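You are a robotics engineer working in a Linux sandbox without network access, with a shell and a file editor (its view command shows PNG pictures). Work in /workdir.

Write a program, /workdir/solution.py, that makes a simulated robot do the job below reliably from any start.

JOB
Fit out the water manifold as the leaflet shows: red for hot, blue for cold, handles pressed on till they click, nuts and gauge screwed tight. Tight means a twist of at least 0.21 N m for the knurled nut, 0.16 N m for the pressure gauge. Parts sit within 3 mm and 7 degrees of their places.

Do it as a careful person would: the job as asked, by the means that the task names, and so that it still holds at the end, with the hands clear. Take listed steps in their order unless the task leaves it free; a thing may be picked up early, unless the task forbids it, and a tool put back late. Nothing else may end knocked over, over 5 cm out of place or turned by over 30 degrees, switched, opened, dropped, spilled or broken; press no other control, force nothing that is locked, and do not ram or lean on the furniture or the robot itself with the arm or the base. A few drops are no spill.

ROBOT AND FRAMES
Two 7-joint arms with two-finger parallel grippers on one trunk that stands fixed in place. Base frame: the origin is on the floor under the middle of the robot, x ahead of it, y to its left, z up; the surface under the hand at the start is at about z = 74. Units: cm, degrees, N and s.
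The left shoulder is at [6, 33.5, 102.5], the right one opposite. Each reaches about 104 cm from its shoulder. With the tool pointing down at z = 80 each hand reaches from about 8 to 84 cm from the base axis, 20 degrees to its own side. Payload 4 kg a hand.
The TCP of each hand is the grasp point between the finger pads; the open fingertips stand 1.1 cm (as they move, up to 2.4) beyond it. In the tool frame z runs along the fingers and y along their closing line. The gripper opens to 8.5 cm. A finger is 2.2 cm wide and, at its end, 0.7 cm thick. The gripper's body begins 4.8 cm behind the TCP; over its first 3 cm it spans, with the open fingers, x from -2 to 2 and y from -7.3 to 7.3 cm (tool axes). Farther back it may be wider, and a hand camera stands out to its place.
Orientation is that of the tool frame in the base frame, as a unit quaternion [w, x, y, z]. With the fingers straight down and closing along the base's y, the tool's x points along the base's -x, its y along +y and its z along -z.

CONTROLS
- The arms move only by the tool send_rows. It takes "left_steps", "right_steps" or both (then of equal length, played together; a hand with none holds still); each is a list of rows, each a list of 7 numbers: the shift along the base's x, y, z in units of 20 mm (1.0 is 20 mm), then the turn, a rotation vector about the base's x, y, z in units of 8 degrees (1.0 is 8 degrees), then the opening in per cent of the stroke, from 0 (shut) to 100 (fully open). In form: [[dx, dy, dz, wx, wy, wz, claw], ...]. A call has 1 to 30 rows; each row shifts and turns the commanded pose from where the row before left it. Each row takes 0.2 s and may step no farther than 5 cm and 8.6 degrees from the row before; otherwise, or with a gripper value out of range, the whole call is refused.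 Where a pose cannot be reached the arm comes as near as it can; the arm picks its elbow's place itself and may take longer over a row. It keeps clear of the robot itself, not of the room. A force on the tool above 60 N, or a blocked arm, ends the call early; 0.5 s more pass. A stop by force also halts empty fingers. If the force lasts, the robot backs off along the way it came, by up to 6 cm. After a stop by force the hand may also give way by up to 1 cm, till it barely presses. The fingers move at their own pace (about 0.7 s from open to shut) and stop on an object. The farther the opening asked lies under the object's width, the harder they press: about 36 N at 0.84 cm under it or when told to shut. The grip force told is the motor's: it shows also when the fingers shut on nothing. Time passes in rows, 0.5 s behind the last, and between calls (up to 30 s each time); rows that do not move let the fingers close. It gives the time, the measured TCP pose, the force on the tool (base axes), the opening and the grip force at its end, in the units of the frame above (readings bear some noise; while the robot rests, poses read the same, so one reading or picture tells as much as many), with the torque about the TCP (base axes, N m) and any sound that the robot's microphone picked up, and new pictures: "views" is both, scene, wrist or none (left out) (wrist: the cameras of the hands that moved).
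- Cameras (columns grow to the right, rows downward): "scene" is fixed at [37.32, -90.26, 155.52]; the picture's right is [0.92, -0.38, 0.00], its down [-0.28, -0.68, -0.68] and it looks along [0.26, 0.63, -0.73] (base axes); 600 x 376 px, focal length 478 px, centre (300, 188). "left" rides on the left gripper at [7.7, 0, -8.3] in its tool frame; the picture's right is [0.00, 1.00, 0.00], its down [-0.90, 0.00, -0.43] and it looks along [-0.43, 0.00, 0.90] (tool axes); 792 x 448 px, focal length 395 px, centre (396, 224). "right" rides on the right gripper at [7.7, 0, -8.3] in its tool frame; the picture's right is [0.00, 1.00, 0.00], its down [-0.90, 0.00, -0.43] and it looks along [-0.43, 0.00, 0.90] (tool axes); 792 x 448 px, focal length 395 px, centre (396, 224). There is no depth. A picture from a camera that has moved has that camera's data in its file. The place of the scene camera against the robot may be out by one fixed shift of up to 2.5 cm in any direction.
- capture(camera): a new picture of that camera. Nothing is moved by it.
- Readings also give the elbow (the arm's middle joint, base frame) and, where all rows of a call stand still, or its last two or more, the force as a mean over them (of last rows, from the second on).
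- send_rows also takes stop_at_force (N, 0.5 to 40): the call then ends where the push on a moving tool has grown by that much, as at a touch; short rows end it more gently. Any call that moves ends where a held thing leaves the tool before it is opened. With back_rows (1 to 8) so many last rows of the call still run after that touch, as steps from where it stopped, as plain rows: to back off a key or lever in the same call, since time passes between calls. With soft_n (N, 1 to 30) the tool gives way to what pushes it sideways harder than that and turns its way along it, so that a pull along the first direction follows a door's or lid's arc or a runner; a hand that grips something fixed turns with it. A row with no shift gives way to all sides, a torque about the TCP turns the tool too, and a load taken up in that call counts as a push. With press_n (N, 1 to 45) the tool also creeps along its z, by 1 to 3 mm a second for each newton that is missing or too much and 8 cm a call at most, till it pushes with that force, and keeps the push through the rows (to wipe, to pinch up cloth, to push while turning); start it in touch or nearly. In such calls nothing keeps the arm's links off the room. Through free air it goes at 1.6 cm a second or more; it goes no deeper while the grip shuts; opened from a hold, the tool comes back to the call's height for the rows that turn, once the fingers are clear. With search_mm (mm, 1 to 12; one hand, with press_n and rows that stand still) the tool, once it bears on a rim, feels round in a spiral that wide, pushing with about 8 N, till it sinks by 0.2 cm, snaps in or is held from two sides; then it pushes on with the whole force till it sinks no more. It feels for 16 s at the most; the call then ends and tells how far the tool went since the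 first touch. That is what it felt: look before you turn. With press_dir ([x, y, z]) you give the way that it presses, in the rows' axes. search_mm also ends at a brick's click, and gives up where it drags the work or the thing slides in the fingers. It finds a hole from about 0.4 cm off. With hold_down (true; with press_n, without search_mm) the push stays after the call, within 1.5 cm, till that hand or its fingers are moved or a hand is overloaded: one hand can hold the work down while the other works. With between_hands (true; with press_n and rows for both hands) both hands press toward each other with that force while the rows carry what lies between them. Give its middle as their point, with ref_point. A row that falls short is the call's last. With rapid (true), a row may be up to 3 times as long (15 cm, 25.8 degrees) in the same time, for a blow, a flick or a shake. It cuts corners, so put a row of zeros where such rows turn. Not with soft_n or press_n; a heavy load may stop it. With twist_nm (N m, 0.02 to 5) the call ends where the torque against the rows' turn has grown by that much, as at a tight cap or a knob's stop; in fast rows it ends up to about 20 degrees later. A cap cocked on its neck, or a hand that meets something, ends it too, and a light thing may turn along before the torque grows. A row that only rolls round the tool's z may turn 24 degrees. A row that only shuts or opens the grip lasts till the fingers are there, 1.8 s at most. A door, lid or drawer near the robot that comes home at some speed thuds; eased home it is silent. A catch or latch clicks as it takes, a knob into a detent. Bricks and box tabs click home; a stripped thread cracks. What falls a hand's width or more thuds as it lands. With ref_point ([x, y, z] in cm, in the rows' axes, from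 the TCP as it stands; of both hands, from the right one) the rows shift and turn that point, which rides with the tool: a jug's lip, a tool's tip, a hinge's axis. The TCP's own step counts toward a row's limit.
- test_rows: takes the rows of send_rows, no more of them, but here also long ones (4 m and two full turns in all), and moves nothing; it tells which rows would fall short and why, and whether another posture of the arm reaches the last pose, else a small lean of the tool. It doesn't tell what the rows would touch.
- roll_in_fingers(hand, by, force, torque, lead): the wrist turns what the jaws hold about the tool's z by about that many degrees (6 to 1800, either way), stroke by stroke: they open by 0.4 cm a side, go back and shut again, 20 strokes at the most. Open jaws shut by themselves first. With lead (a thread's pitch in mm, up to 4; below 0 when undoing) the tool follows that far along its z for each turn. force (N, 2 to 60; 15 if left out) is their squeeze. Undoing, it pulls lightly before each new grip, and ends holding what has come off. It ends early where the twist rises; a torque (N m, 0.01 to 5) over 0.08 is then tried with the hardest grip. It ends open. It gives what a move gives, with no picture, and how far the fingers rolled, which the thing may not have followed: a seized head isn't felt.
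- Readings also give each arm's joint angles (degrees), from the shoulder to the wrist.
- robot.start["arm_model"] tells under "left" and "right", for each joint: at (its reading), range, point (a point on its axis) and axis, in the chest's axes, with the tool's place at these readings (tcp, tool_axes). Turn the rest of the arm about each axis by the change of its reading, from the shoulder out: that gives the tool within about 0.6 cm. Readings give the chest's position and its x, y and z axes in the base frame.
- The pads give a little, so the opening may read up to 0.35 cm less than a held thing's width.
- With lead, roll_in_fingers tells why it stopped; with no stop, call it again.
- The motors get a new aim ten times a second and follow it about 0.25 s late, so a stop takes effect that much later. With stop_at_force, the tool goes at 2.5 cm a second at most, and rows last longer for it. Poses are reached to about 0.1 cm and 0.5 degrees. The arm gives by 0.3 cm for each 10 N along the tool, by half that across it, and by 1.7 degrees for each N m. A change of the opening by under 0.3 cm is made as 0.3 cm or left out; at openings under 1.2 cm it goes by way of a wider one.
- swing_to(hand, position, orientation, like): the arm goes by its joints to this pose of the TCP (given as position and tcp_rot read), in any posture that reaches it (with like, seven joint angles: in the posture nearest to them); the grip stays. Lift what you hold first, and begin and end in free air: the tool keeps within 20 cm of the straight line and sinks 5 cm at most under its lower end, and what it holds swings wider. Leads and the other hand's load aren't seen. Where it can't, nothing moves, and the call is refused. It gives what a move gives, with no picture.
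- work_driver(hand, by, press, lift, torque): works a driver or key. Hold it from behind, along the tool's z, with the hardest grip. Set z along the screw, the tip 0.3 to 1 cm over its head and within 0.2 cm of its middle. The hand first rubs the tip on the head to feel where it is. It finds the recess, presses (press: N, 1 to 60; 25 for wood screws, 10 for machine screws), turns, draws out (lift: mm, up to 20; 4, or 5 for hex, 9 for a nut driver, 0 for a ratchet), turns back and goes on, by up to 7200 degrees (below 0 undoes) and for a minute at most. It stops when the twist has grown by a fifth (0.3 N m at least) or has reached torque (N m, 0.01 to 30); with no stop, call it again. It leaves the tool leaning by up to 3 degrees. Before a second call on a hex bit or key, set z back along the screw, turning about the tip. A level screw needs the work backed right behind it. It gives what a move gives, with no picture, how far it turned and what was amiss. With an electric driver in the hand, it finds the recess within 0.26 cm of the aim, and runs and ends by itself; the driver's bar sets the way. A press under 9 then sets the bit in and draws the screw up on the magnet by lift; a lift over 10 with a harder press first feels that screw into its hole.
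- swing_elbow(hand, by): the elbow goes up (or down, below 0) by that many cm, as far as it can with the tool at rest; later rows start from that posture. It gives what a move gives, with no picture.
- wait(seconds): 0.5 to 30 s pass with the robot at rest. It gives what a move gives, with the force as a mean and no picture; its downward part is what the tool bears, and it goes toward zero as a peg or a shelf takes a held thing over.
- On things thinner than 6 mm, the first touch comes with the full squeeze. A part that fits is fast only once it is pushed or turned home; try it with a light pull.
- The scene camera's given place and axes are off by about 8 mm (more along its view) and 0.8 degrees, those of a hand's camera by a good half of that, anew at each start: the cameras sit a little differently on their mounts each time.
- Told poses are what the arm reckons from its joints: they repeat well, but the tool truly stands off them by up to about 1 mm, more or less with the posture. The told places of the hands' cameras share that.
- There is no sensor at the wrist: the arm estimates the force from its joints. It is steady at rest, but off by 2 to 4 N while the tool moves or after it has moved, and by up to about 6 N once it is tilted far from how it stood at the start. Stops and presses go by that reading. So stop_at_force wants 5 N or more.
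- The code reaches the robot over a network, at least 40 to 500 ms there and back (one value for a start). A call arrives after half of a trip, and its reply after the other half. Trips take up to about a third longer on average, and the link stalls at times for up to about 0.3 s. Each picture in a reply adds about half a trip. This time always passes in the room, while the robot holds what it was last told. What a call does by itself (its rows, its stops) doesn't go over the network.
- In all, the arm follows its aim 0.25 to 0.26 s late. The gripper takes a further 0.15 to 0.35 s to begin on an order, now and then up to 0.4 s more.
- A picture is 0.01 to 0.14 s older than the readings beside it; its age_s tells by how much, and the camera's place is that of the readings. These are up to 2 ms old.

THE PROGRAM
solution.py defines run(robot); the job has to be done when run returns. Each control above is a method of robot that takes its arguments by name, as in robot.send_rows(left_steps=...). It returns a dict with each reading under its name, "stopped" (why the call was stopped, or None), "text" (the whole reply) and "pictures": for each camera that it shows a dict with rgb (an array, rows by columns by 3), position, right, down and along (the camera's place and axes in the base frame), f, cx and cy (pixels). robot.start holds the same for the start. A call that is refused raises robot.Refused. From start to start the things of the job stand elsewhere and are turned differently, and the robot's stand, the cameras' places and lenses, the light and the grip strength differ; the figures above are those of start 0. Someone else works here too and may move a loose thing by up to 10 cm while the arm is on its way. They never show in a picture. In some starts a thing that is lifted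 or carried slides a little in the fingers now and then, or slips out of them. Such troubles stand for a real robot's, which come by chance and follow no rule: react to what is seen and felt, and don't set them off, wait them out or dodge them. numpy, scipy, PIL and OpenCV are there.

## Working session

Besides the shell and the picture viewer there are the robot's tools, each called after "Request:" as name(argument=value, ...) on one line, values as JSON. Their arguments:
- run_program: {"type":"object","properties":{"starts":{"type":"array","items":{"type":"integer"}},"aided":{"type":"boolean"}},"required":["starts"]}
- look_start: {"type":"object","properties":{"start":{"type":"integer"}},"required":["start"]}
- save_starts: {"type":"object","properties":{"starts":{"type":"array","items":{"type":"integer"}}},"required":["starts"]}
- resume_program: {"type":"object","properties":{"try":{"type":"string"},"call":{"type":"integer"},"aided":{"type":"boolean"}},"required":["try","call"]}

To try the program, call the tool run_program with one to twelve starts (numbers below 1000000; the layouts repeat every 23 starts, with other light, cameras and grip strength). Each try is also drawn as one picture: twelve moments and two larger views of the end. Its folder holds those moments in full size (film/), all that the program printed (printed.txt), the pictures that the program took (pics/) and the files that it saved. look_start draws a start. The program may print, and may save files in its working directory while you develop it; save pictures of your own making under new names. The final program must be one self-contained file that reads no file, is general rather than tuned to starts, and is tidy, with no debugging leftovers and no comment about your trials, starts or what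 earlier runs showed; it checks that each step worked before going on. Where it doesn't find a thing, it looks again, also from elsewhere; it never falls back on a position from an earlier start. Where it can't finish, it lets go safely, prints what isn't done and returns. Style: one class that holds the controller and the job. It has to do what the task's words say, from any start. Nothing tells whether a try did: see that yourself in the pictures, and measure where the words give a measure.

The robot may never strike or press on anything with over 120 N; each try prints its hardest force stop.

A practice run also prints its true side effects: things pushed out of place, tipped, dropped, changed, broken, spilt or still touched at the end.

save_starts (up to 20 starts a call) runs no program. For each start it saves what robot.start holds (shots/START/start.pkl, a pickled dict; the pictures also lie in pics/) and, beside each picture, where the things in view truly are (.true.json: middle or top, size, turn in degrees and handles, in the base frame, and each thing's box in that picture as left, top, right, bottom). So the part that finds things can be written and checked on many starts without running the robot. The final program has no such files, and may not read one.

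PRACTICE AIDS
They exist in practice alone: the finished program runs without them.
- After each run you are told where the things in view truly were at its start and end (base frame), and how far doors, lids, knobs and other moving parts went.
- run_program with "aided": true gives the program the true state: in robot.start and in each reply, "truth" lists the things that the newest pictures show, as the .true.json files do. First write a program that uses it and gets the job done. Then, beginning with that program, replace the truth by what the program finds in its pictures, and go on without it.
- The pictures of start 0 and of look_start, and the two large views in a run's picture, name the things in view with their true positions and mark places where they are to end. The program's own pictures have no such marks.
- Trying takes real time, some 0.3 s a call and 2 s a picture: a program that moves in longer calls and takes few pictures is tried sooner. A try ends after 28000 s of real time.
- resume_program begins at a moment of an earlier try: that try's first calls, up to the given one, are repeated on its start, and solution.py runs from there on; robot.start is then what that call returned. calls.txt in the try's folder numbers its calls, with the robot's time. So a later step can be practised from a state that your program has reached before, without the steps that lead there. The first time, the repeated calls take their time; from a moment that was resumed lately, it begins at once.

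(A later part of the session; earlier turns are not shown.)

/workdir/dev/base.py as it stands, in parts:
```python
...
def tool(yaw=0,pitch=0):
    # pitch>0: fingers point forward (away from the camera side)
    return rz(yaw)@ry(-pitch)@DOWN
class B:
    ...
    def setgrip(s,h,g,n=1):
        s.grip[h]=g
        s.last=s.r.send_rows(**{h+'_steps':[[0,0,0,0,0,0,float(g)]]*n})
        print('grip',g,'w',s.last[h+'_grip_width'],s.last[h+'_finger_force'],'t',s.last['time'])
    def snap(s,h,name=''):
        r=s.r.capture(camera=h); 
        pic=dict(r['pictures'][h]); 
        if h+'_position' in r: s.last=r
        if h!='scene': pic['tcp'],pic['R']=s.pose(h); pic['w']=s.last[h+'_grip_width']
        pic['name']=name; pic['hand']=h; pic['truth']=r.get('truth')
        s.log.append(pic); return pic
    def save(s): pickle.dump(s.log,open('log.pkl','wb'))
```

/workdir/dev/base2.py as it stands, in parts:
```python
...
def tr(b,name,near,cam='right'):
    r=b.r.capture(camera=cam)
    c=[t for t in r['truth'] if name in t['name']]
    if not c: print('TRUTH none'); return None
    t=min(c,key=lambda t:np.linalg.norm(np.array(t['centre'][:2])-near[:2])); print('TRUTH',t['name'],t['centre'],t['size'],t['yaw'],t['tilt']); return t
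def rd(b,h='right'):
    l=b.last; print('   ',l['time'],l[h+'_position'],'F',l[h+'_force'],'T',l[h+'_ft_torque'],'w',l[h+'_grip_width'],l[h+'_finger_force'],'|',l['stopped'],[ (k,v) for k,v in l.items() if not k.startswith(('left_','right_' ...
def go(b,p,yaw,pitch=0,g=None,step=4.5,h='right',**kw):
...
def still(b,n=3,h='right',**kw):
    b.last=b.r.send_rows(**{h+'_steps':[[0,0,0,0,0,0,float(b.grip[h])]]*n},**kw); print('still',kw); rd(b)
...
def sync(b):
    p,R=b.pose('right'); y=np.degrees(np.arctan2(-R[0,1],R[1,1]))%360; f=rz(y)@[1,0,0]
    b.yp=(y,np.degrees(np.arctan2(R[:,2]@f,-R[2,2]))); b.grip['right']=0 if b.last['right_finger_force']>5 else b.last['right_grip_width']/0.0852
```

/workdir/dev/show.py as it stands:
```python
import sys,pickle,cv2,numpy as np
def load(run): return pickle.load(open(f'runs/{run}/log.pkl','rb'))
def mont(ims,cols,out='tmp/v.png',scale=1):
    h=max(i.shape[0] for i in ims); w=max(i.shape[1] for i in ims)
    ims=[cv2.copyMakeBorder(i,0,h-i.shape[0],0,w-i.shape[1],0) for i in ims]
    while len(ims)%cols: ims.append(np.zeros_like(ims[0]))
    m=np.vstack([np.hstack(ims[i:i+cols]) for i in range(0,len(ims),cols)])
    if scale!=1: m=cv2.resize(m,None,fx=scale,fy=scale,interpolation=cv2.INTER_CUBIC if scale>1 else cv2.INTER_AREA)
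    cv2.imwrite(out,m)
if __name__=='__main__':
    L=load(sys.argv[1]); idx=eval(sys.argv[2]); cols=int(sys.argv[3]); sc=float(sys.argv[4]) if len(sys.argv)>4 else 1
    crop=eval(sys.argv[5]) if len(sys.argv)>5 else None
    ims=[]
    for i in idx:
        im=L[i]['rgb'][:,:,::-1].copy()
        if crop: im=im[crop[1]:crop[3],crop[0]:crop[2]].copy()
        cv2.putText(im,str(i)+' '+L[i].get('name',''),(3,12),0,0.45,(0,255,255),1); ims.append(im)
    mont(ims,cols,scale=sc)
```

Request:
run_program(starts=[0], aided=true)

```text
start 0: the program ran to its end; ended at 70 s after 62 calls; force stops 0; side effects: none; picture: runs/006_start0/film.png
truly, at the start (base frame, cm): red pipe middle [55.5, -1.3, 78.1], turned -90.0 degrees; ferrule middle [63.3, -49.9, 74.5], turned -122.0 degrees; red pipe middle [65.5, -1.3, 78.1], turned -90.0 degrees; ferrule middle [82.1, -47.2, 74.5], turned 101.0 degrees; blue pipe middle [70.5, -1.3, 78.1], turned -90.0 degrees; ferrule middle [81.9, -37.5, 74.5], turned 114.0 degrees; blue pipe middle [60.5, -1.3, 78.1], turned -90.0 degrees; ferrule middle [56.4, -49.6, 74.5], turned -40.0 degrees; knurled nut middle [45.0, -0.1, 75.2], turned -54.0 degrees; red valve handle middle [50.7, -46.9, 74.8], turned 122.0 degrees; knurled nut middle [80.4, -10.1, 75.2], turned -111.0 degrees; red valve handle middle [77.5, -33.8, 74.8], turned -3.0 degrees; knurled nut middle [54.6, -21.7, 75.2], turned -166.0 degrees; blue valve handle middle [89.1, -57.0, 74.8], turned -50.0 degrees; knurled nut middle [55.8, -9.2, 75.2], turned -121.0 degrees; blue valve handle middle [49.6, -53.8, 74.8], turned 83.0 degrees
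truly, at the end (base frame, cm): red pipe middle [55.5, -1.3, 78.1], turned -90.0 degrees; ferrule middle [63.3, -49.9, 74.5], turned -122.0 degrees; red pipe middle [65.5, -1.3, 78.1], turned -90.0 degrees; ferrule middle [82.1, -47.2, 74.5], turned 101.0 degrees; blue pipe middle [70.5, -1.3, 78.1], turned -90.0 degrees; ferrule middle [81.9, -37.5, 74.5], turned 114.0 degrees; blue pipe middle [60.5, -1.3, 78.1], turned -90.0 degrees; ferrule middle [56.4, -49.6, 74.5], turned -40.0 degrees; knurled nut middle [45.0, -0.1, 75.2], turned -54.0 degrees; red valve handle middle [68.3, -17.7, 81.3], turned -90.0 degrees; knurled nut middle [80.4, -10.1, 75.2], turned -111.0 degrees; red valve handle middle [77.5, -33.8, 74.8], turned -3.0 degrees; knurled nut middle [54.6, -21.7, 75.2], turned -166.0 degrees; blue valve handle middle [89.1, -57.0, 74.8], turned -50.0 degrees; knurled nut middle [55.8, -9.2, 75.2], turned -121.0 degrees; blue valve handle middle [49.6, -53.8, 74.8], turned 83.0 degrees
 55.3, -2.1, 55.1, 1.8, 69.6, -14.4]
    53.1 [68.18, -17.72, 84.6] F [0.1, -1.3, 4.7] T [0.17, -0.23, 0.03] w 1.01 36.1 | None [("right joints allow a turn about the tool's z of", [180.0, -210.0])]
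go [ 68.12 -17.75  84.18] 180 0 err [ 0.11 -0.01  0.37] 0.3 [12.9, 55.2, -1.9, 55.3, 1.8, 69.3, -14.9]
    54.5 [68.23, -17.76, 84.55] F [1.4, -2.6, 1.9] T [0.22, -0.19, 0.02] w 1.01 36.1 | stopped in row 3 (right hand): the force on the tool changed by as much as was asked; the commanded pose now lies on the row's line, as far along as the tool got [("right joints allow a turn about the tool's z of", [180.0, -210.0]), ('stopped in row 3 (right hand)', "the force on the tool changed by as much as was asked; the commanded pose now lies on the row's line, as far along as the tool got")]
TRUTH red valve handle [68.2, -17.7, 82.0] [1.6, 4.4, 2.5] -90.0 0
still {'press_n': 8}
    57.2 [68.23, -17.76, 84.56] F [0.0, -2.1, 8.0] T [0.27, -0.24, 0.0] w 1.01 35.7 | None [("right joints allow a turn about the tool's z of", [180.0, -210.0])]
TRUTH red valve handle [68.2, -17.7, 82.0] [1.6, 4.4, 2.5] -90.0 0
still {'press_n': 15}
    59.3 [68.33, -17.78, 83.91] F [0.6, -2.8, 14.2] T [0.27, -0.03, -0.04] w 1.01 36.2 | None [("right joints allow a turn about the tool's z of", [180.0, -210.0])]
TRUTH red valve handle [68.3, -17.7, 81.4] [1.6, 4.4, 2.5] -90.0 0
still {'press_n': 25}
    61.3 [68.35, -17.77, 83.83] F [-2.5, -2.3, 23.9] T [0.15, 0.14, -0.04] w 1.01 35.4 | None [("right joints allow a turn about the tool's z of", [180.0, -210.0]), ('heard', 'snap')]
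TRUTH red valve handle [68.3, -17.7, 81.3] [1.6, 4.4, 2.5] -90.0 0
still {'press_n': 35}
    63.2 [68.36, -17.76, 83.82] F [-8.3, -4.6, 35.0] T [0.12, 0.22, -0.01] w 1.01 35.4 | None [("right joints allow a turn about the tool's z of", [180.0, -210.0])]
TRUTH red valve handle [68.3, -17.7, 81.3] [1.6, 4.4, 2.5] -90.0 0
still {'press_n': 45}
    65.3 [68.35, -17.76, 83.81] F [-11.8, -6.2, 45.6] T [0.08, 0.35, 0.0] w 1.01 35.9 | None [("right joints allow a turn about the tool's z of", [180.0, -210.0])]
TRUTH red valve handle [68.3, -17.7, 81.3] [1.6, 4.4, 2.5] -90.0 0
grip 40 w 3.41 0.1 t 68.3
go [ 68.12 -17.75  89.58] 180 0 err [-0.27 -0.08 -3.27] 1.0 [12.8, 54.5, -2.1, 53.5, 1.6, 72.9, -14.2]
    69.4 [67.85, -17.83, 86.31] F [-0.8, 0.2, 0.7] T [-0.08, -0.1, 0.02] w 3.41 0.0 | None [("right joints allow a turn about the tool's z of", [180.0, -210.0])]
TRUTH red valve handle [68.3, -17.7, 81.3] [1.6, 4.4, 2.5] -90.0 0
```

```bash
cd /workdir; cat runs/006_start0/printed.txt | cut -c1-260 | grep -v "^go" | head -50; python3 dev/show.py 006_start0 "[0,1,3,4,5,7,9,10,11,12,13,14,16,17,18]" 3 0.8
```

```text
move left [ 60.89  -9.13 100.68] err [ 0.02  0.16 -0.01] [ 0.2  -0.13 -0.16] t 4.0 F [-1.5, 0.3, 0.9] w 8.52 J [31.0, 30.2, -1.0, 90.6, -37.9, 20.1, -130.1]
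move left [60.89 -9.13 88.68] err [ 0.04 -0.13  0.01] [-0.11  0.23  0.31] t 6.0 F [-0.7, 0.2, 0.8] w 8.52 J [17.5, 43.5, -22.9, 97.1, -43.5, -1.1, -115.1]
    16.6 [49.75, -45.32, 76.26] F [-1.7, 0.4, 3.6] T [0.11, 0.11, 0.1] w 5.93 0.1 | None [("right joints allow a turn about the tool's z of", [160.0, -350.0])]
grip 0 w 4.39 35.6 t 18.9
TRUTH red valve handle [50.7, -46.9, 74.8] [1.6, 4.4, 2.5] 122.0 103
rel [-0.11833744  0.01099602  2.36670136]
TRUTH red valve handle [46.1, -35.0, 85.2] [1.6, 4.4, 2.5] -90.0 0
    28.9 [46.05, -36.89, 76.72] F [-1.8, -0.2, 4.3] T [-0.44, -0.03, -0.09] w 4.39 35.4 | stopped in row 6 (right hand): the force on the tool changed by as much as was asked; the commanded pose now lies on the row's line, as far along as the tool got [("right
TRUTH red valve handle [46.1, -35.0, 75.3] [1.6, 4.4, 2.5] -90.0 1
grip 70 w 6.0 0.1 t 30.7
TRUTH red valve handle [46.1, -35.0, 75.2] [1.6, 4.4, 2.5] -90.0 0
TRUTH red valve handle [46.1, -35.0, 75.2] [1.6, 4.4, 2.5] -90.0 0
    39.9 [46.11, -35.03, 77.62] F [0.8, -1.4, 1.6] T [0.14, 0.07, 0.05] w 3.41 0.1 | None [("right joints allow a turn about the tool's z of", [240.0, -230.0])]
grip 0 w 1.01 35.7 t 41.7
TRUTH red valve handle [46.1, -35.0, 75.3] [1.6, 4.4, 2.5] -90.0 0
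TRUTH red valve handle [68.1, -17.7, 83.1] [1.6, 4.4, 2.5] -90.0 0
    51.1 [68.1, -17.69, 84.71] F [0.8, -0.1, 1.7] T [-0.04, 0.11, -0.03] w 1.01 35.5 | None [("right joints allow a turn about the tool's z of", [180.0, -210.0])]
    52.0 [68.13, -17.7, 84.64] F [-0.4, -0.8, 2.7] T [0.03, -0.21, -0.02] w 1.01 35.7 | None [("right joints allow a turn about the tool's z of", [180.0, -210.0])]
    53.1 [68.18, -17.72, 84.6] F [0.1, -1.3, 4.7] T [0.17, -0.23, 0.03] w 1.01 36.1 | None [("right joints allow a turn about the tool's z of", [180.0, -210.0])]
    54.5 [68.23, -17.76, 84.55] F [1.4, -2.6, 1.9] T [0.22, -0.19, 0.02] w 1.01 36.1 | stopped in row 3 (right hand): the force on the tool changed by as much as was asked; the commanded pose now lies on the row's line, as far along as the tool got [("right jo
TRUTH red valve handle [68.2, -17.7, 82.0] [1.6, 4.4, 2.5] -90.0 0
still {'press_n': 8}
    57.2 [68.23, -17.76, 84.56] F [0.0, -2.1, 8.0] T [0.27, -0.24, 0.0] w 1.01 35.7 | None [("right joints allow a turn about the tool's z of", [180.0, -210.0])]
TRUTH red valve handle [68.2, -17.7, 82.0] [1.6, 4.4, 2.5] -90.0 0
still {'press_n': 15}
    59.3 [68.33, -17.78, 83.91] F [0.6, -2.8, 14.2] T [0.27, -0.03, -0.04] w 1.01 36.2 | None [("right joints allow a turn about the tool's z of", [180.0, -210.0])]
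TRUTH red valve handle [68.3, -17.7, 81.4] [1.6, 4.4, 2.5] -90.0 0
still {'press_n': 25}
    61.3 [68.35, -17.77, 83.83] F [-2.5, -2.3, 23.9] T [0.15, 0.14, -0.04] w 1.01 35.4 | None [("right joints allow a turn about the tool's z of", [180.0, -210.0]), ('heard', 'snap')]
TRUTH red valve handle [68.3, -17.7, 81.3] [1.6, 4.4, 2.5] -90.0 0
still {'press_n': 35}
    63.2 [68.36, -17.76, 83.82] F [-8.3, -4.6, 35.0] T [0.12, 0.22, -0.01] w 1.01 35.4 | None [("right joints allow a turn about the tool's z of", [180.0, -210.0])]
TRUTH red valve handle [68.3, -17.7, 81.3] [1.6, 4.4, 2.5] -90.0 0
still {'press_n': 45}
    65.3 [68.35, -17.76, 83.81] F [-11.8, -6.2, 45.6] T [0.08, 0.35, 0.0] w 1.01 35.9 | None [("right joints allow a turn about the tool's z of", [180.0, -210.0])]
TRUTH red valve handle [68.3, -17.7, 81.3] [1.6, 4.4, 2.5] -90.0 0
grip 40 w 3.41 0.1 t 68.3
    69.4 [67.85, -17.83, 86.31] F [-0.8, 0.2, 0.7] T [-0.08, -0.1, 0.02] w 3.41 0.0 | None [("right joints allow a turn about the tool's z of", [180.0, -210.0])]
TRUTH red valve handle [68.3, -17.7, 81.3] [1.6, 4.4, 2.5] -90.0 0
```

View /workdir/tmp/v.png

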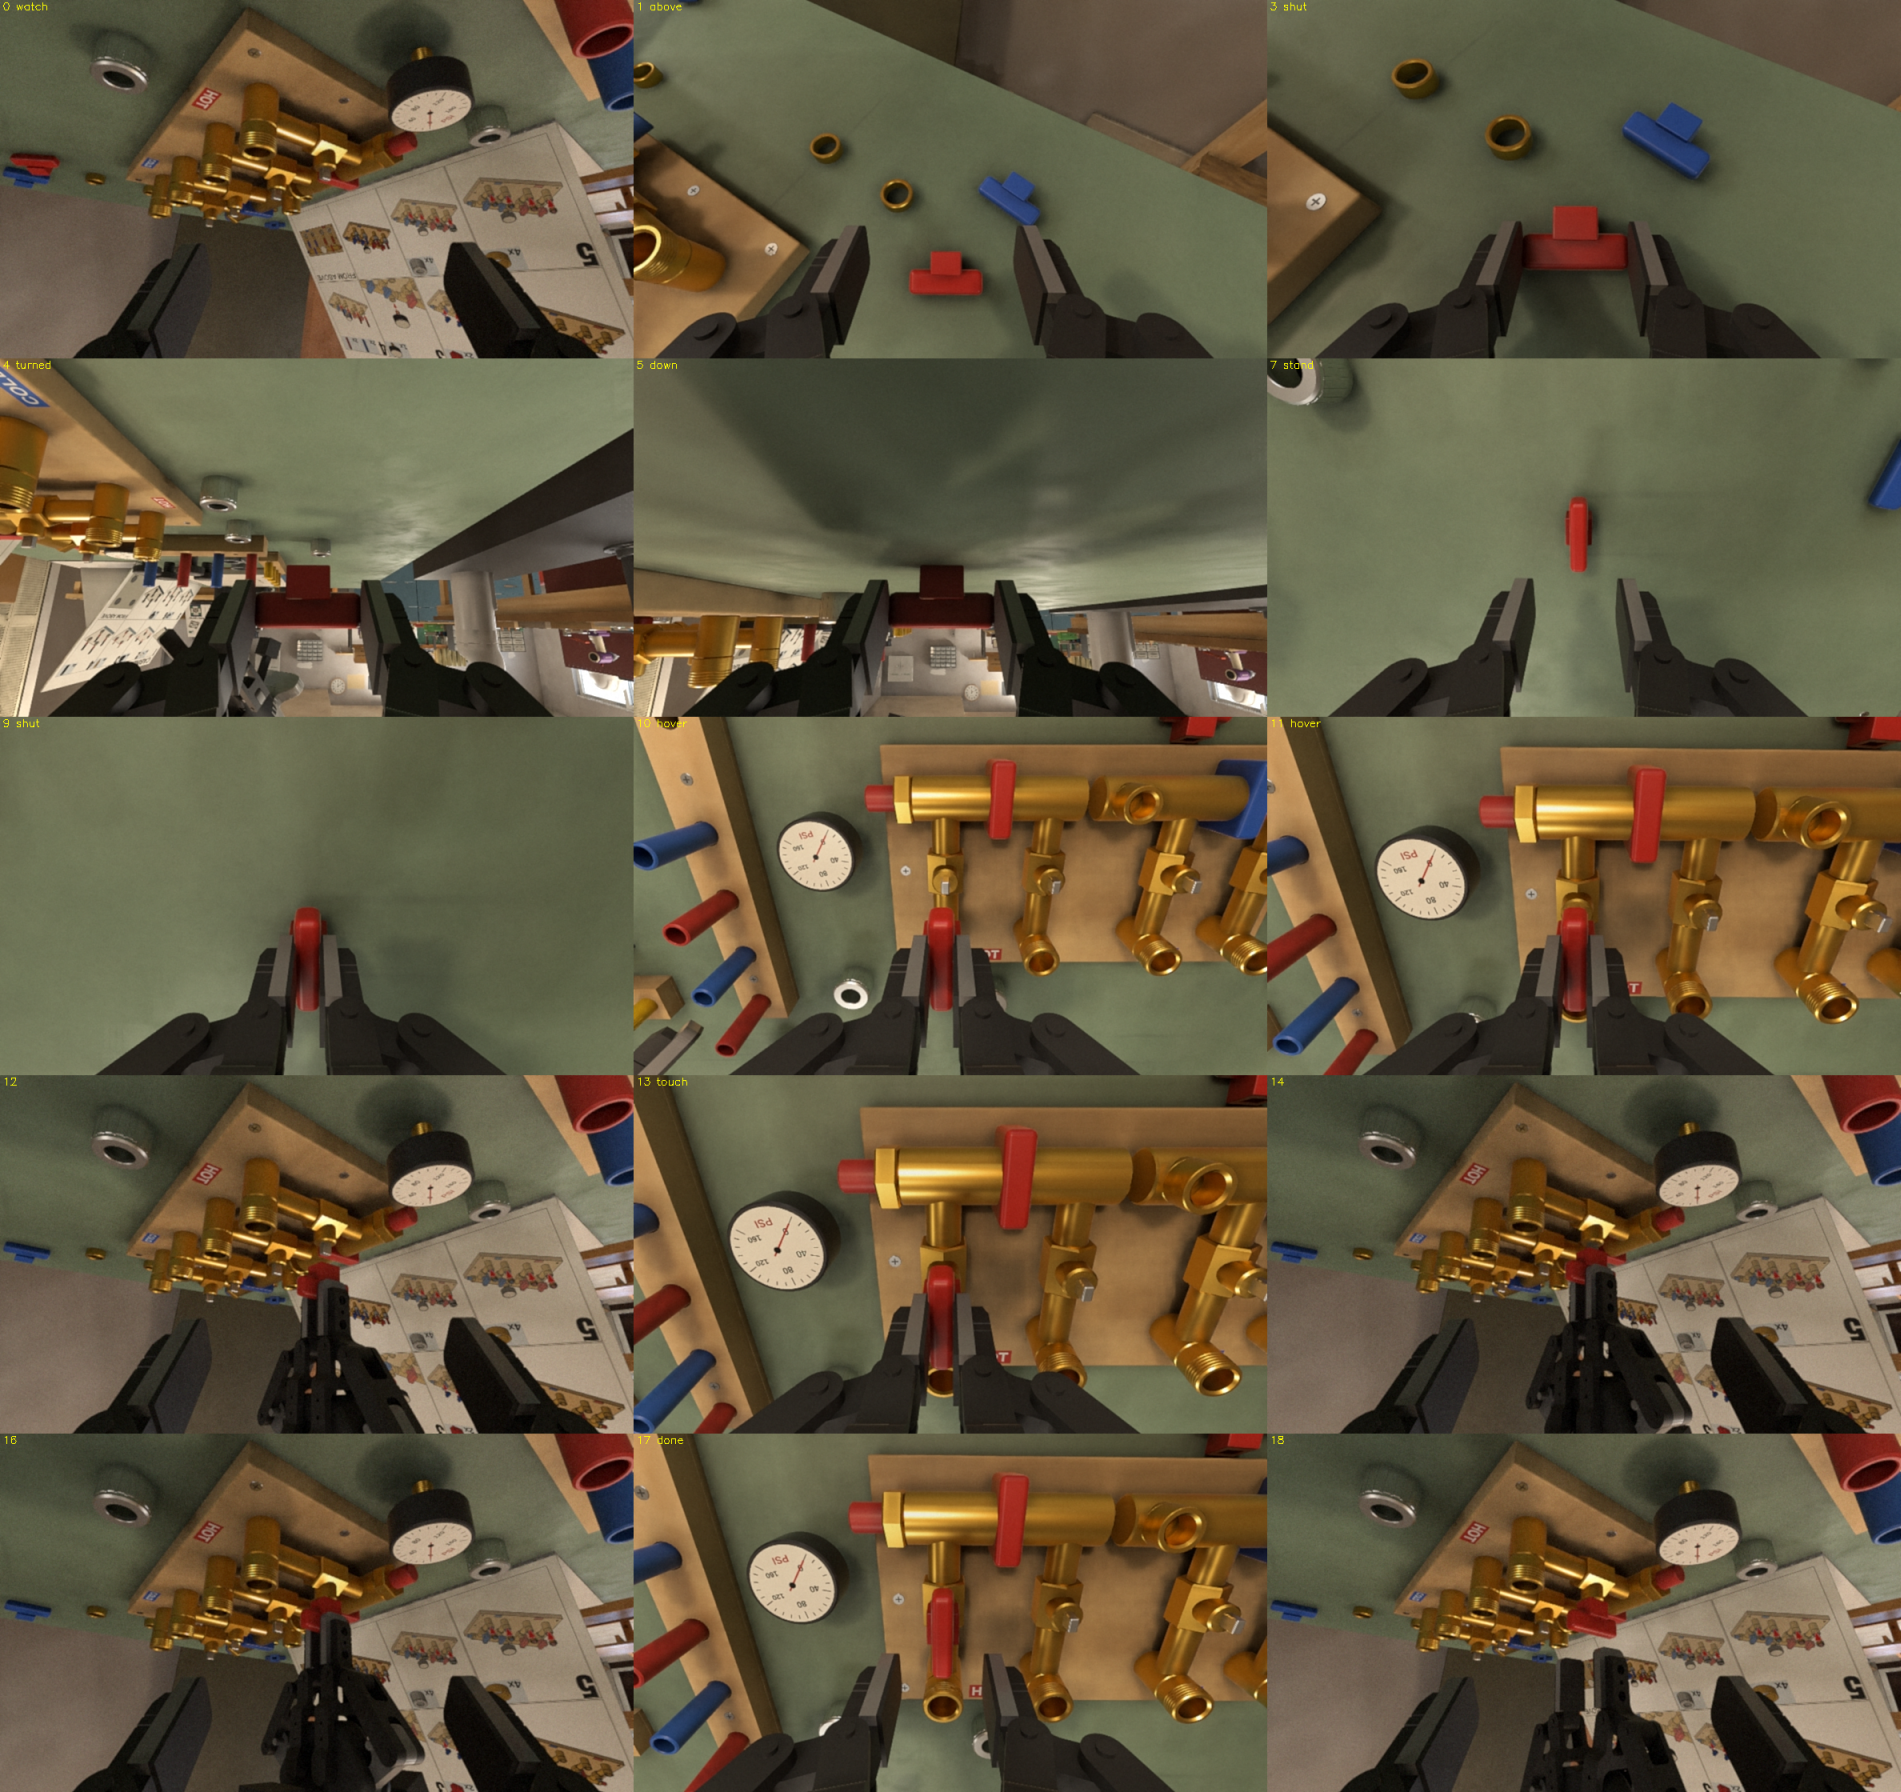

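```bash
cd /workdir; sed -i "s/if not k.startswith(('left_','right_','chest'))/if not k.startswith(('left_','right_','chest','right joints','stopped'))/; s/'|',l\['stopped'\]/'|',(l['stopped'] or '')[:150]/" dev/base2.py; cat > dev/e5.py <<'E'
def run(robot):
    b=B(robot); h='right'; b.yp=(0,0)
    try:
        go(b,[60,-20,95],180)
        go(b,[69.5,-9.4,88],180); t=tr(b,'gauge',np.array([69.5,-9.4])); b.snap(h,'gauge')
        p=np.array([69.5,-9.4,76.9+2.15])
        go(b,p+[0,0,5],90,0,75); b.snap(h,'gauge'); go(b,p,90,step=2,stop_at_force=8); b.setgrip(h,0); b.snap(h,'shut'); t=tr(b,'gauge',p)
        go(b,p+[0,0,12],90)
        q=M+[10.53,0,6.4+2.9+2.15]
        go(b,q+[0,0,3],90); b.snap(h,'hover'); go(b,q+[0,0,0.5],90); b.snap(h,'hover'); tr(b,'gauge',q)
        go(b,q-[0,0,1.5],90,step=0.2,stop_at_force=6); tr(b,'gauge',q)
        still(b,3,press_n=8); tr(b,'gauge',q); b.snap(h,'in')
        for k in range(5):
            b.last=robot.roll_in_fingers(hand=h,by=180,lead=1.3,force=20,torque=0.3); print('roll'); rd(b); tr(b,'gauge',q)
        b.snap(h,'end')
    finally: b.save()
E
cat dev/base.py dev/base2.py dev/e5.py > solution.py
```

```text
(no output)
```

Request:
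run_program(starts=[0], aided=true)

```text
start 0: the program ran to its end; ended at 40 s after 32 calls; force stops 0; side effects: none; picture: runs/007_start0/film.png
truly, at the start (base frame, cm): red pipe middle [55.5, -1.3, 78.1], turned -90.0 degrees; ferrule middle [63.3, -49.9, 74.5], turned -122.0 degrees; red pipe middle [65.5, -1.3, 78.1], turned -90.0 degrees; ferrule middle [82.1, -47.2, 74.5], turned 101.0 degrees; blue pipe middle [70.5, -1.3, 78.1], turned -90.0 degrees; ferrule middle [81.9, -37.5, 74.5], turned 114.0 degrees; blue pipe middle [60.5, -1.3, 78.1], turned -90.0 degrees; ferrule middle [56.4, -49.6, 74.5], turned -40.0 degrees; knurled nut middle [45.0, -0.1, 75.2], turned -54.0 degrees; red valve handle middle [50.7, -46.9, 74.8], turned 122.0 degrees; knurled nut middle [80.4, -10.1, 75.2], turned -111.0 degrees; red valve handle middle [77.5, -33.8, 74.8], turned -3.0 degrees; knurled nut middle [54.6, -21.7, 75.2], turned -166.0 degrees; blue valve handle middle [89.1, -57.0, 74.8], turned -50.0 degrees; knurled nut middle [55.8, -9.2, 75.2], turned -121.0 degrees; blue valve handle middle [49.6, -53.8, 74.8], turned 83.0 degrees
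truly, at the end (base frame, cm): red pipe middle [55.5, -1.3, 78.1], turned -90.0 degrees; ferrule middle [63.3, -49.9, 74.5], turned -122.0 degrees; red pipe middle [65.5, -1.3, 78.1], turned -90.0 degrees; ferrule middle [82.1, -47.2, 74.5], turned 101.0 degrees; blue pipe middle [70.5, -1.3, 78.1], turned -90.0 degrees; ferrule middle [81.9, -37.5, 74.5], turned 114.0 degrees; blue pipe middle [60.5, -1.3, 78.1], turned -90.0 degrees; ferrule middle [56.4, -49.6, 74.5], turned -40.0 degrees; knurled nut middle [45.0, -0.1, 75.2], turned -54.0 degrees; red valve handle middle [50.7, -46.9, 74.8], turned 122.0 degrees; red valve handle middle [77.5, -33.8, 74.8], turned -3.0 degrees; knurled nut middle [54.6, -21.7, 75.2], turned -166.0 degrees; blue valve handle middle [89.1, -57.0, 74.8], turned -50.0 degrees; knurled nut middle [55.8, -9.2, 75.2], turned -121.0 degrees; blue valve handle middle [49.6, -53.8, 74.8], turned 83.0 degrees; pressure gauge middle [69.8, -6.5, 75.8], turned 10.0 degrees
TRUTH none
go [69.5  -9.4  79.05] 90 0 err [ 0.04 -0.05  0.03] 0.3 [21.8, 64.6, 5.1, 44.9, -5.1, 70.5, -107.8]
    13.8 [69.54, -9.45, 79.08] F [-1.6, -1.5, 2.2] T [0.12, -0.32, 0.0] w 6.43 0.1 |  []
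grip 0 w 4.99 35.4 t 16.0
TRUTH none
go [ 72.85 -28.55  88.45] 90 0 err [-3.13 18.05  2.5 ] 0.2 [21.0, 59.1, 6.0, 34.9, -5.1, 86.0, -107.6]
    18.9 [69.72, -10.5, 90.95] F [-0.5, -0.3, 0.6] T [0.02, 0.01, -0.07] w 0.0 29.2 | stopped in row 1 (right hand): the held thing left the tool; the commanded pose is now the measured one []
TRUTH none
go [ 72.85 -28.55  83.95] 90 0 err [-0.08 -0.05 -0.02] 0.2 [5.7, 60.3, 6.1, 45.3, -5.4, 74.5, -91.3]
    24.3 [72.77, -28.6, 83.93] F [-0.9, -0.7, 1.9] T [0.02, -0.11, -0.03] w 0.0 29.3 |  []
TRUTH none
still {'press_n': 8}
    25.9 [72.74, -28.64, 83.32] F [0.0, -0.7, 2.6] T [0.06, 0.0, 0.0] w 0.0 29.2 |  []
TRUTH none
roll
    29.0 [72.75, -28.64, 83.36] F [0.0, -0.8, 2.5] T [0.06, 0.0, 0.0] w 0.0 29.2 | the jaws are shut, and hold nothing [('fingers rolled', 0.0), ('strokes', 0)]
TRUTH none
roll
    31.5 [72.75, -28.64, 83.36] F [-0.1, -0.8, 2.6] T [0.07, -0.01, 0.0] w 0.0 28.8 | the jaws are shut, and hold nothing [('fingers rolled', 0.0), ('strokes', 0)]
TRUTH none
roll
    34.0 [72.75, -28.64, 83.36] F [0.0, -0.8, 2.6] T [0.06, 0.0, 0.0] w 0.0 28.9 | the jaws are shut, and hold nothing [('fingers rolled', 0.0), ('strokes', 0)]
TRUTH none
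roll
    36.6 [72.75, -28.64, 83.36] F [0.0, -0.8, 2.6] T [0.06, 0.0, 0.0] w 0.0 28.9 | the jaws are shut, and hold nothing [('fingers rolled', 0.0), ('strokes', 0)]
TRUTH none
roll
    39.1 [72.75, -28.64, 83.36] F [0.0, -0.8, 2.6] T [0.06, 0.0, 0.0] w 0.0 28.9 | the jaws are shut, and hold nothing [('fingers rolled', 0.0), ('strokes', 0)]
TRUTH none
```

```bash
cd /workdir; python3 dev/show.py 007_start0 "[0,1,2,3]" 2 0.8; python3 - <<'E'
import sys; sys.path.insert(0,'dev')
from show import *
L=load('007_start0')
for l in L: print([t for t in l['truth'] if 'gauge' in t['name']], len(l['truth']))
E
cat runs/007_start0/calls.txt | head -14
```

```text
[] 16
[] 16
[] 16
[] 16
[] 16
[] 16
[] 16
1 5.4 s send_rows
2 7.0 s send_rows
3 7.2 s capture
4 7.5 s capture
5 10.7 s send_rows
6 10.9 s capture
7 13.8 s send_rows
8 16.0 s send_rows
9 16.1 s capture
10 16.4 s capture
11 17.9 s send_rows
12 18.9 s send_rows
13 19.1 s capture
14 20.9 s send_rows
```

View /workdir/tmp/v.png

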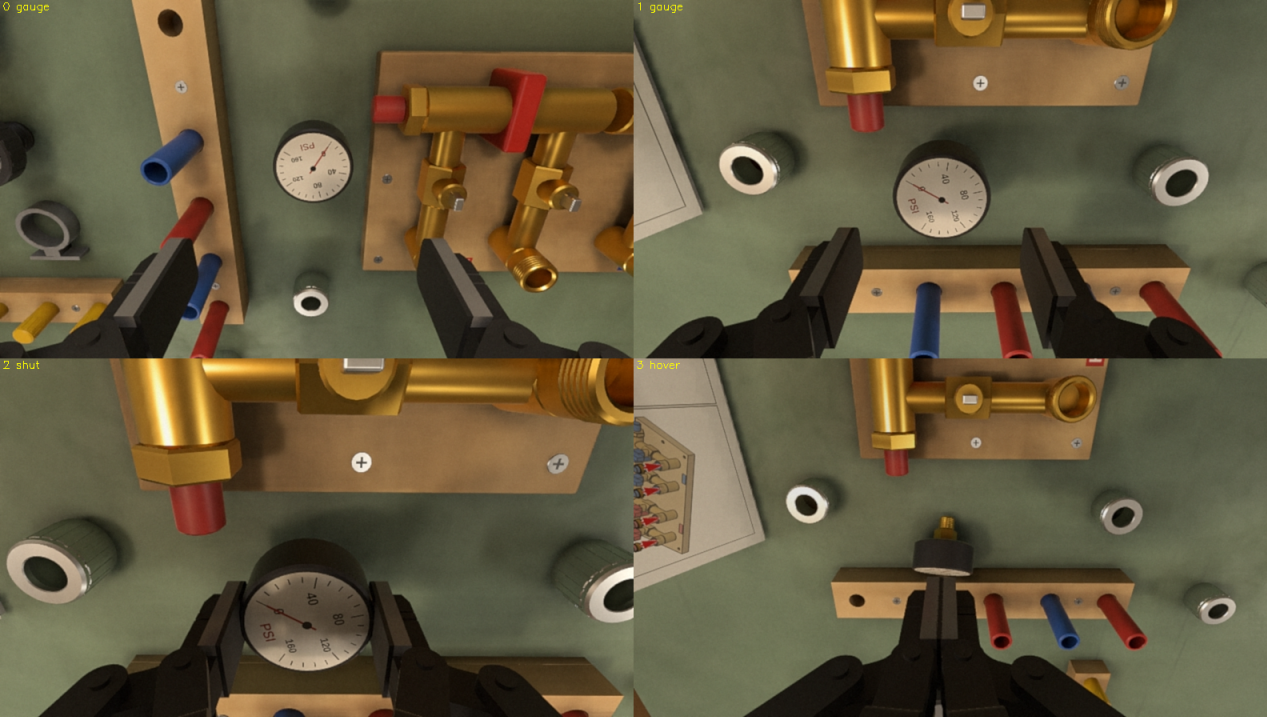

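```bash
cd /workdir
cat > dev/e5.py <<'E'
def run(robot):
    b=B(robot); h='right'; b.yp=(0,0)
    try:
        go(b,[60,-20,95],180)
        p=np.array([69.5,-9.4,76.9+2.05])
        go(b,p+[0,0,5],90,0,75); go(b,p,90,step=2,stop_at_force=8); b.setgrip(h,0)
        go(b,p+[0,0,9],90)
        q=M+[10.55,0,6.4+2.9+2.05]
        go(b,q+[0,0,3],90); b.snap(h,'hover'); go(b,q+[0,0,0.5],90); b.snap(h,'hover')
        go(b,q-[0,0,1.5],90,step=0.2,stop_at_force=6)
        still(b,3,press_n=8); b.snap(h,'in')
        for k in range(5):
            b.last=robot.roll_in_fingers(hand=h,by=360,lead=1.3,force=20,torque=0.3); print('roll'); rd(b); b.snap(h,'rolled')
            if b.last['stopped']: break
        print(b.last['text'])
        sync(b); b.setgrip(h,80); go(b,q+[0,0,8],b.yp[0])
        p=np.array([55.5,-1.3,81.5]); go(b,p+[0,0,8],90,0,40); go(b,p,90,step=2,stop_at_force=8); b.setgrip(h,0); b.snap(h,'pipe'); go(b,p+[0,0,9],90); tr(b,'pipe',p)
        q=M+[0,10.8,6.4+6.9]
        go(b,q+[0,0,3],90); b.snap(h,'hover'); go(b,q+[0,0,0.5],90); b.snap(h,'hover');  tr(b,'pipe',q)
        go(b,q-[0,0,4],90,step=0.4,stop_at_force=6); tr(b,'pipe',q)
        for f in (8,15,25,3):
            still(b,5,press_n=f); tr(b,'pipe',q)
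        b.setgrip(h,40); go(b,q+[0,0,5],90); b.snap(h,'pipe in'); tr(b,'pipe',q)
    finally: b.save()
E
cat dev/base.py dev/base2.py dev/e5.py > solution.py
```

```text
(no output)
```

Request:
run_program(starts=[23], aided=true)

```text
start 23: the program ran to its end; ended at 159 s after 45 calls; force stops 0; side effects: none; picture: runs/008_start23/film.png
truly, at the start (base frame, cm): red pipe middle [55.5, -1.3, 78.1], turned -90.0 degrees; ferrule middle [63.3, -49.9, 74.5], turned -122.0 degrees; red pipe middle [65.5, -1.3, 78.1], turned -90.0 degrees; ferrule middle [82.1, -47.2, 74.5], turned 101.0 degrees; blue pipe middle [70.5, -1.3, 78.1], turned -90.0 degrees; ferrule middle [81.9, -37.5, 74.5], turned 114.0 degrees; blue pipe middle [60.5, -1.3, 78.1], turned -90.0 degrees; ferrule middle [56.4, -49.6, 74.5], turned -40.0 degrees; knurled nut middle [45.0, -0.1, 75.2], turned -54.0 degrees; red valve handle middle [50.7, -46.9, 74.8], turned 122.0 degrees; knurled nut middle [80.4, -10.1, 75.2], turned -111.0 degrees; red valve handle middle [77.5, -33.8, 74.8], turned -3.0 degrees; knurled nut middle [54.6, -21.7, 75.2], turned -166.0 degrees; blue valve handle middle [89.1, -57.0, 74.8], turned -50.0 degrees; knurled nut middle [55.8, -9.2, 75.2], turned -121.0 degrees; blue valve handle middle [49.6, -53.8, 74.8], turned 83.0 degrees
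truly, at the end (base frame, cm): red pipe middle [62.5, -17.7, 82.2], turned -90.0 degrees; ferrule middle [63.3, -49.9, 74.5], turned -122.0 degrees; red pipe middle [65.5, -1.3, 78.1], turned -90.0 degrees; ferrule middle [82.1, -47.2, 74.5], turned 101.0 degrees; blue pipe middle [70.5, -1.3, 78.1], turned -90.0 degrees; blue pipe middle [60.5, -1.3, 78.1], turned -90.0 degrees; ferrule middle [56.4, -49.6, 74.5], turned -40.0 degrees; knurled nut middle [45.0, -0.1, 75.2], turned -54.0 degrees; knurled nut middle [80.4, -10.1, 75.2], turned -111.0 degrees; knurled nut middle [54.6, -21.7, 75.2], turned -166.0 degrees; knurled nut middle [55.8, -9.2, 75.2], turned -121.0 degrees; pressure gauge middle [73.0, -28.5, 81.7], turned 104.0 degrees; locking pin middle [54.5, 9.6, 76.7], turned -90.0 degrees; levelling foot middle [70.0, 12.4, 75.9], turned -90.0 degrees; toe kick clip middle [62.0, 12.4, 74.7], turned -90.0 degrees; manifold leaflet middle [95.3, -27.1, 87.3], turned -89.0 degrees
 7.31 0.0 | the twist at the wrist rose to the torque asked for [('fingers rolled', 322.0), ('strokes', 4)]
time: 132.2
left_position: [37.64, -0.14, 105.04]
left_tcp_rot: [0.0, 0.0, 1.0, 0.0]
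left_force: [0.0, 1.0, 0.0]
left_mean force: [-0.04, 0.94, 0.03]
left_ft_torque: [-0.14, 0.09, 0.1]
left_grip_width: 8.53
left_finger_force: 0.0
left_joint angles: [31.8, 22.4, -21.8, 79.4, 8.3, 79.8, 126.5]
left_elbow: [19.8, 25.19, 141.52]
right_position: [73.0, -28.57, 84.66]
right_tcp_rot: [-0.003, 0.966, -0.259, 0.004]
right_force: [-1.1, 0.8, -0.5]
right_mean force: [-0.92, 0.88, -0.54]
right_ft_torque: [0.02, -0.08, -0.12]
right_grip_width: 7.31
right_finger_force: 0.0
right_joint angles: [5.0, 59.9, 4.4, 44.8, -4.2, 74.9, -31.7]
right_elbow: [42.29, -30.29, 123.5]
chest position: [-0.01, -0.01, 102.47]
chest axes: [[1.0, 0.0, 0.0], [0.0, 1.0, 0.0], [0.0, 0.0, 1.0]]
fingers rolled: 322.0
strokes: 4
stopped: the twist at the wrist rose to the torque asked for
grip 80 w 6.83 0.1 t 133.4
go [55.5 -1.3 81.5] 90 0 err [0.11 0.   0.02] 0.4 [34.0, 50.4, 3.2, 72.1, -3.1, 57.8, -119.9]
    140.9 [55.61, -1.3, 81.52] F [0.3, 0.2, -0.3] T [-0.03, 0.0, 0.0] w 3.43 0.0 |  []
grip 0 w 1.56 41.1 t 142.3
TRUTH red pipe [55.4, -1.3, 87.1] [1.6, 1.6, 7.0] -90.0 1
TRUTH red pipe [62.3, -17.9, 84.5] [1.6, 1.6, 7.0] -90.0 1
go [ 62.32 -17.75  83.3 ] 90 0 err [0.1  0.07 2.45] 0.3 [17.0, 46.4, 3.8, 71.6, -3.0, 61.8, -103.0]
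    148.8 [62.42, -17.68, 85.75] F [1.4, 0.1, -1.4] T [0.09, 0.0, -0.15] w 1.56 40.5 | stopped in row 7 (right hand): the force on the tool changed by as much as was asked; the commanded pose now lies on the row's line, as far along as t []
TRUTH red pipe [62.4, -17.7, 82.4] [1.6, 1.6, 7.0] -90.0 0
still {'press_n': 8}
    150.6 [62.42, -17.67, 85.59] F [0.4, -0.4, 8.7] T [0.09, 0.03, -0.13] w 1.56 40.4 |  []
TRUTH red pipe [62.4, -17.7, 82.2] [1.6, 1.6, 7.0] -90.0 0
still {'press_n': 15}
    152.4 [62.44, -17.66, 85.58] F [-1.4, -1.1, 15.3] T [0.01, 0.2, -0.13] w 1.56 41.2 |  []
TRUTH red pipe [62.4, -17.7, 82.2] [1.6, 1.6, 7.0] -90.0 0
still {'press_n': 25}
    154.2 [62.45, -17.66, 85.58] F [-5.2, -2.1, 26.1] T [-0.08, 0.33, -0.14] w 1.56 41.2 |  []
TRUTH red pipe [62.5, -17.7, 82.2] [1.6, 1.6, 7.0] -90.0 0
still {'press_n': 3}
    156.0 [62.43, -17.68, 85.58] F [2.7, 0.1, 2.0] T [0.12, -0.1, -0.08] w 1.56 40.9 |  []
TRUTH red pipe [62.4, -17.7, 82.2] [1.6, 1.6, 7.0] -90.0 0
grip 40 w 3.43 0.0 t 157.4
TRUTH red pipe [62.5, -17.7, 82.2] [1.6, 1.6, 7.0] -90.0 0
```

```bash
cd /workdir; head -20 runs/008_start23/printed.txt | cut -c1-420;  python3 dev/show.py 008_start23 "[1,2,3,-4,-2,-1]" 3 0.8
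```

```text
go [69.5  -9.4  78.95] 90 0 err [ 0.01 -0.15 -0.05] 0.2 [23.9, 64.8, 11.3, 45.2, -10.9, 70.7, -105.2]
    11.1 [69.51, -9.55, 78.9] F [-0.6, 0.6, 1.3] T [-0.05, -0.05, -0.06] w 6.39 0.0 |  []
grip 0 w 5.0 41.1 t 12.8
go [ 72.87 -28.55  83.85] 90 0 err [ 0.1  -0.08  0.97] 0.2 [6.8, 60.5, 9.9, 43.4, -8.9, 76.8, -89.6]
    19.8 [72.97, -28.63, 84.82] F [-0.7, 0.5, -0.4] T [-0.16, -0.19, 0.01] w 5.0 40.5 | stopped in row 7 (right hand): the force on the tool changed by as much as was asked; the commanded pose now lies on the row's line, as far along as t []
still {'press_n': 8}
    21.0 [72.97, -28.63, 84.81] F [-2.5, -0.5, 7.1] T [-0.19, -0.02, 0.03] w 5.0 40.7 |  []
roll
    54.9 [72.97, -28.53, 84.73] F [-0.2, 0.8, -0.8] T [-0.24, 0.04, -0.21] w 7.34 0.2 |  [('fingers rolled', 360.0), ('strokes', 3)]
roll
    88.6 [72.97, -28.56, 84.63] F [-1.4, 0.5, 1.2] T [-0.08, -0.24, 0.0] w 7.34 0.0 |  [('fingers rolled', 360.0), ('strokes', 3)]
roll
    132.2 [73.0, -28.57, 84.66] F [-1.1, 0.8, -0.5] T [0.02, -0.08, -0.12] w 7.31 0.0 | the twist at the wrist rose to the torque asked for [('fingers rolled', 322.0), ('strokes', 4)]
time: 132.2
left_position: [37.64, -0.14, 105.04]
left_tcp_rot: [0.0, 0.0, 1.0, 0.0]
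left_force: [0.0, 1.0, 0.0]
left_mean force: [-0.04, 0.94, 0.03]
left_ft_torque: [-0.14, 0.09, 0.1]
left_grip_width: 8.53
```

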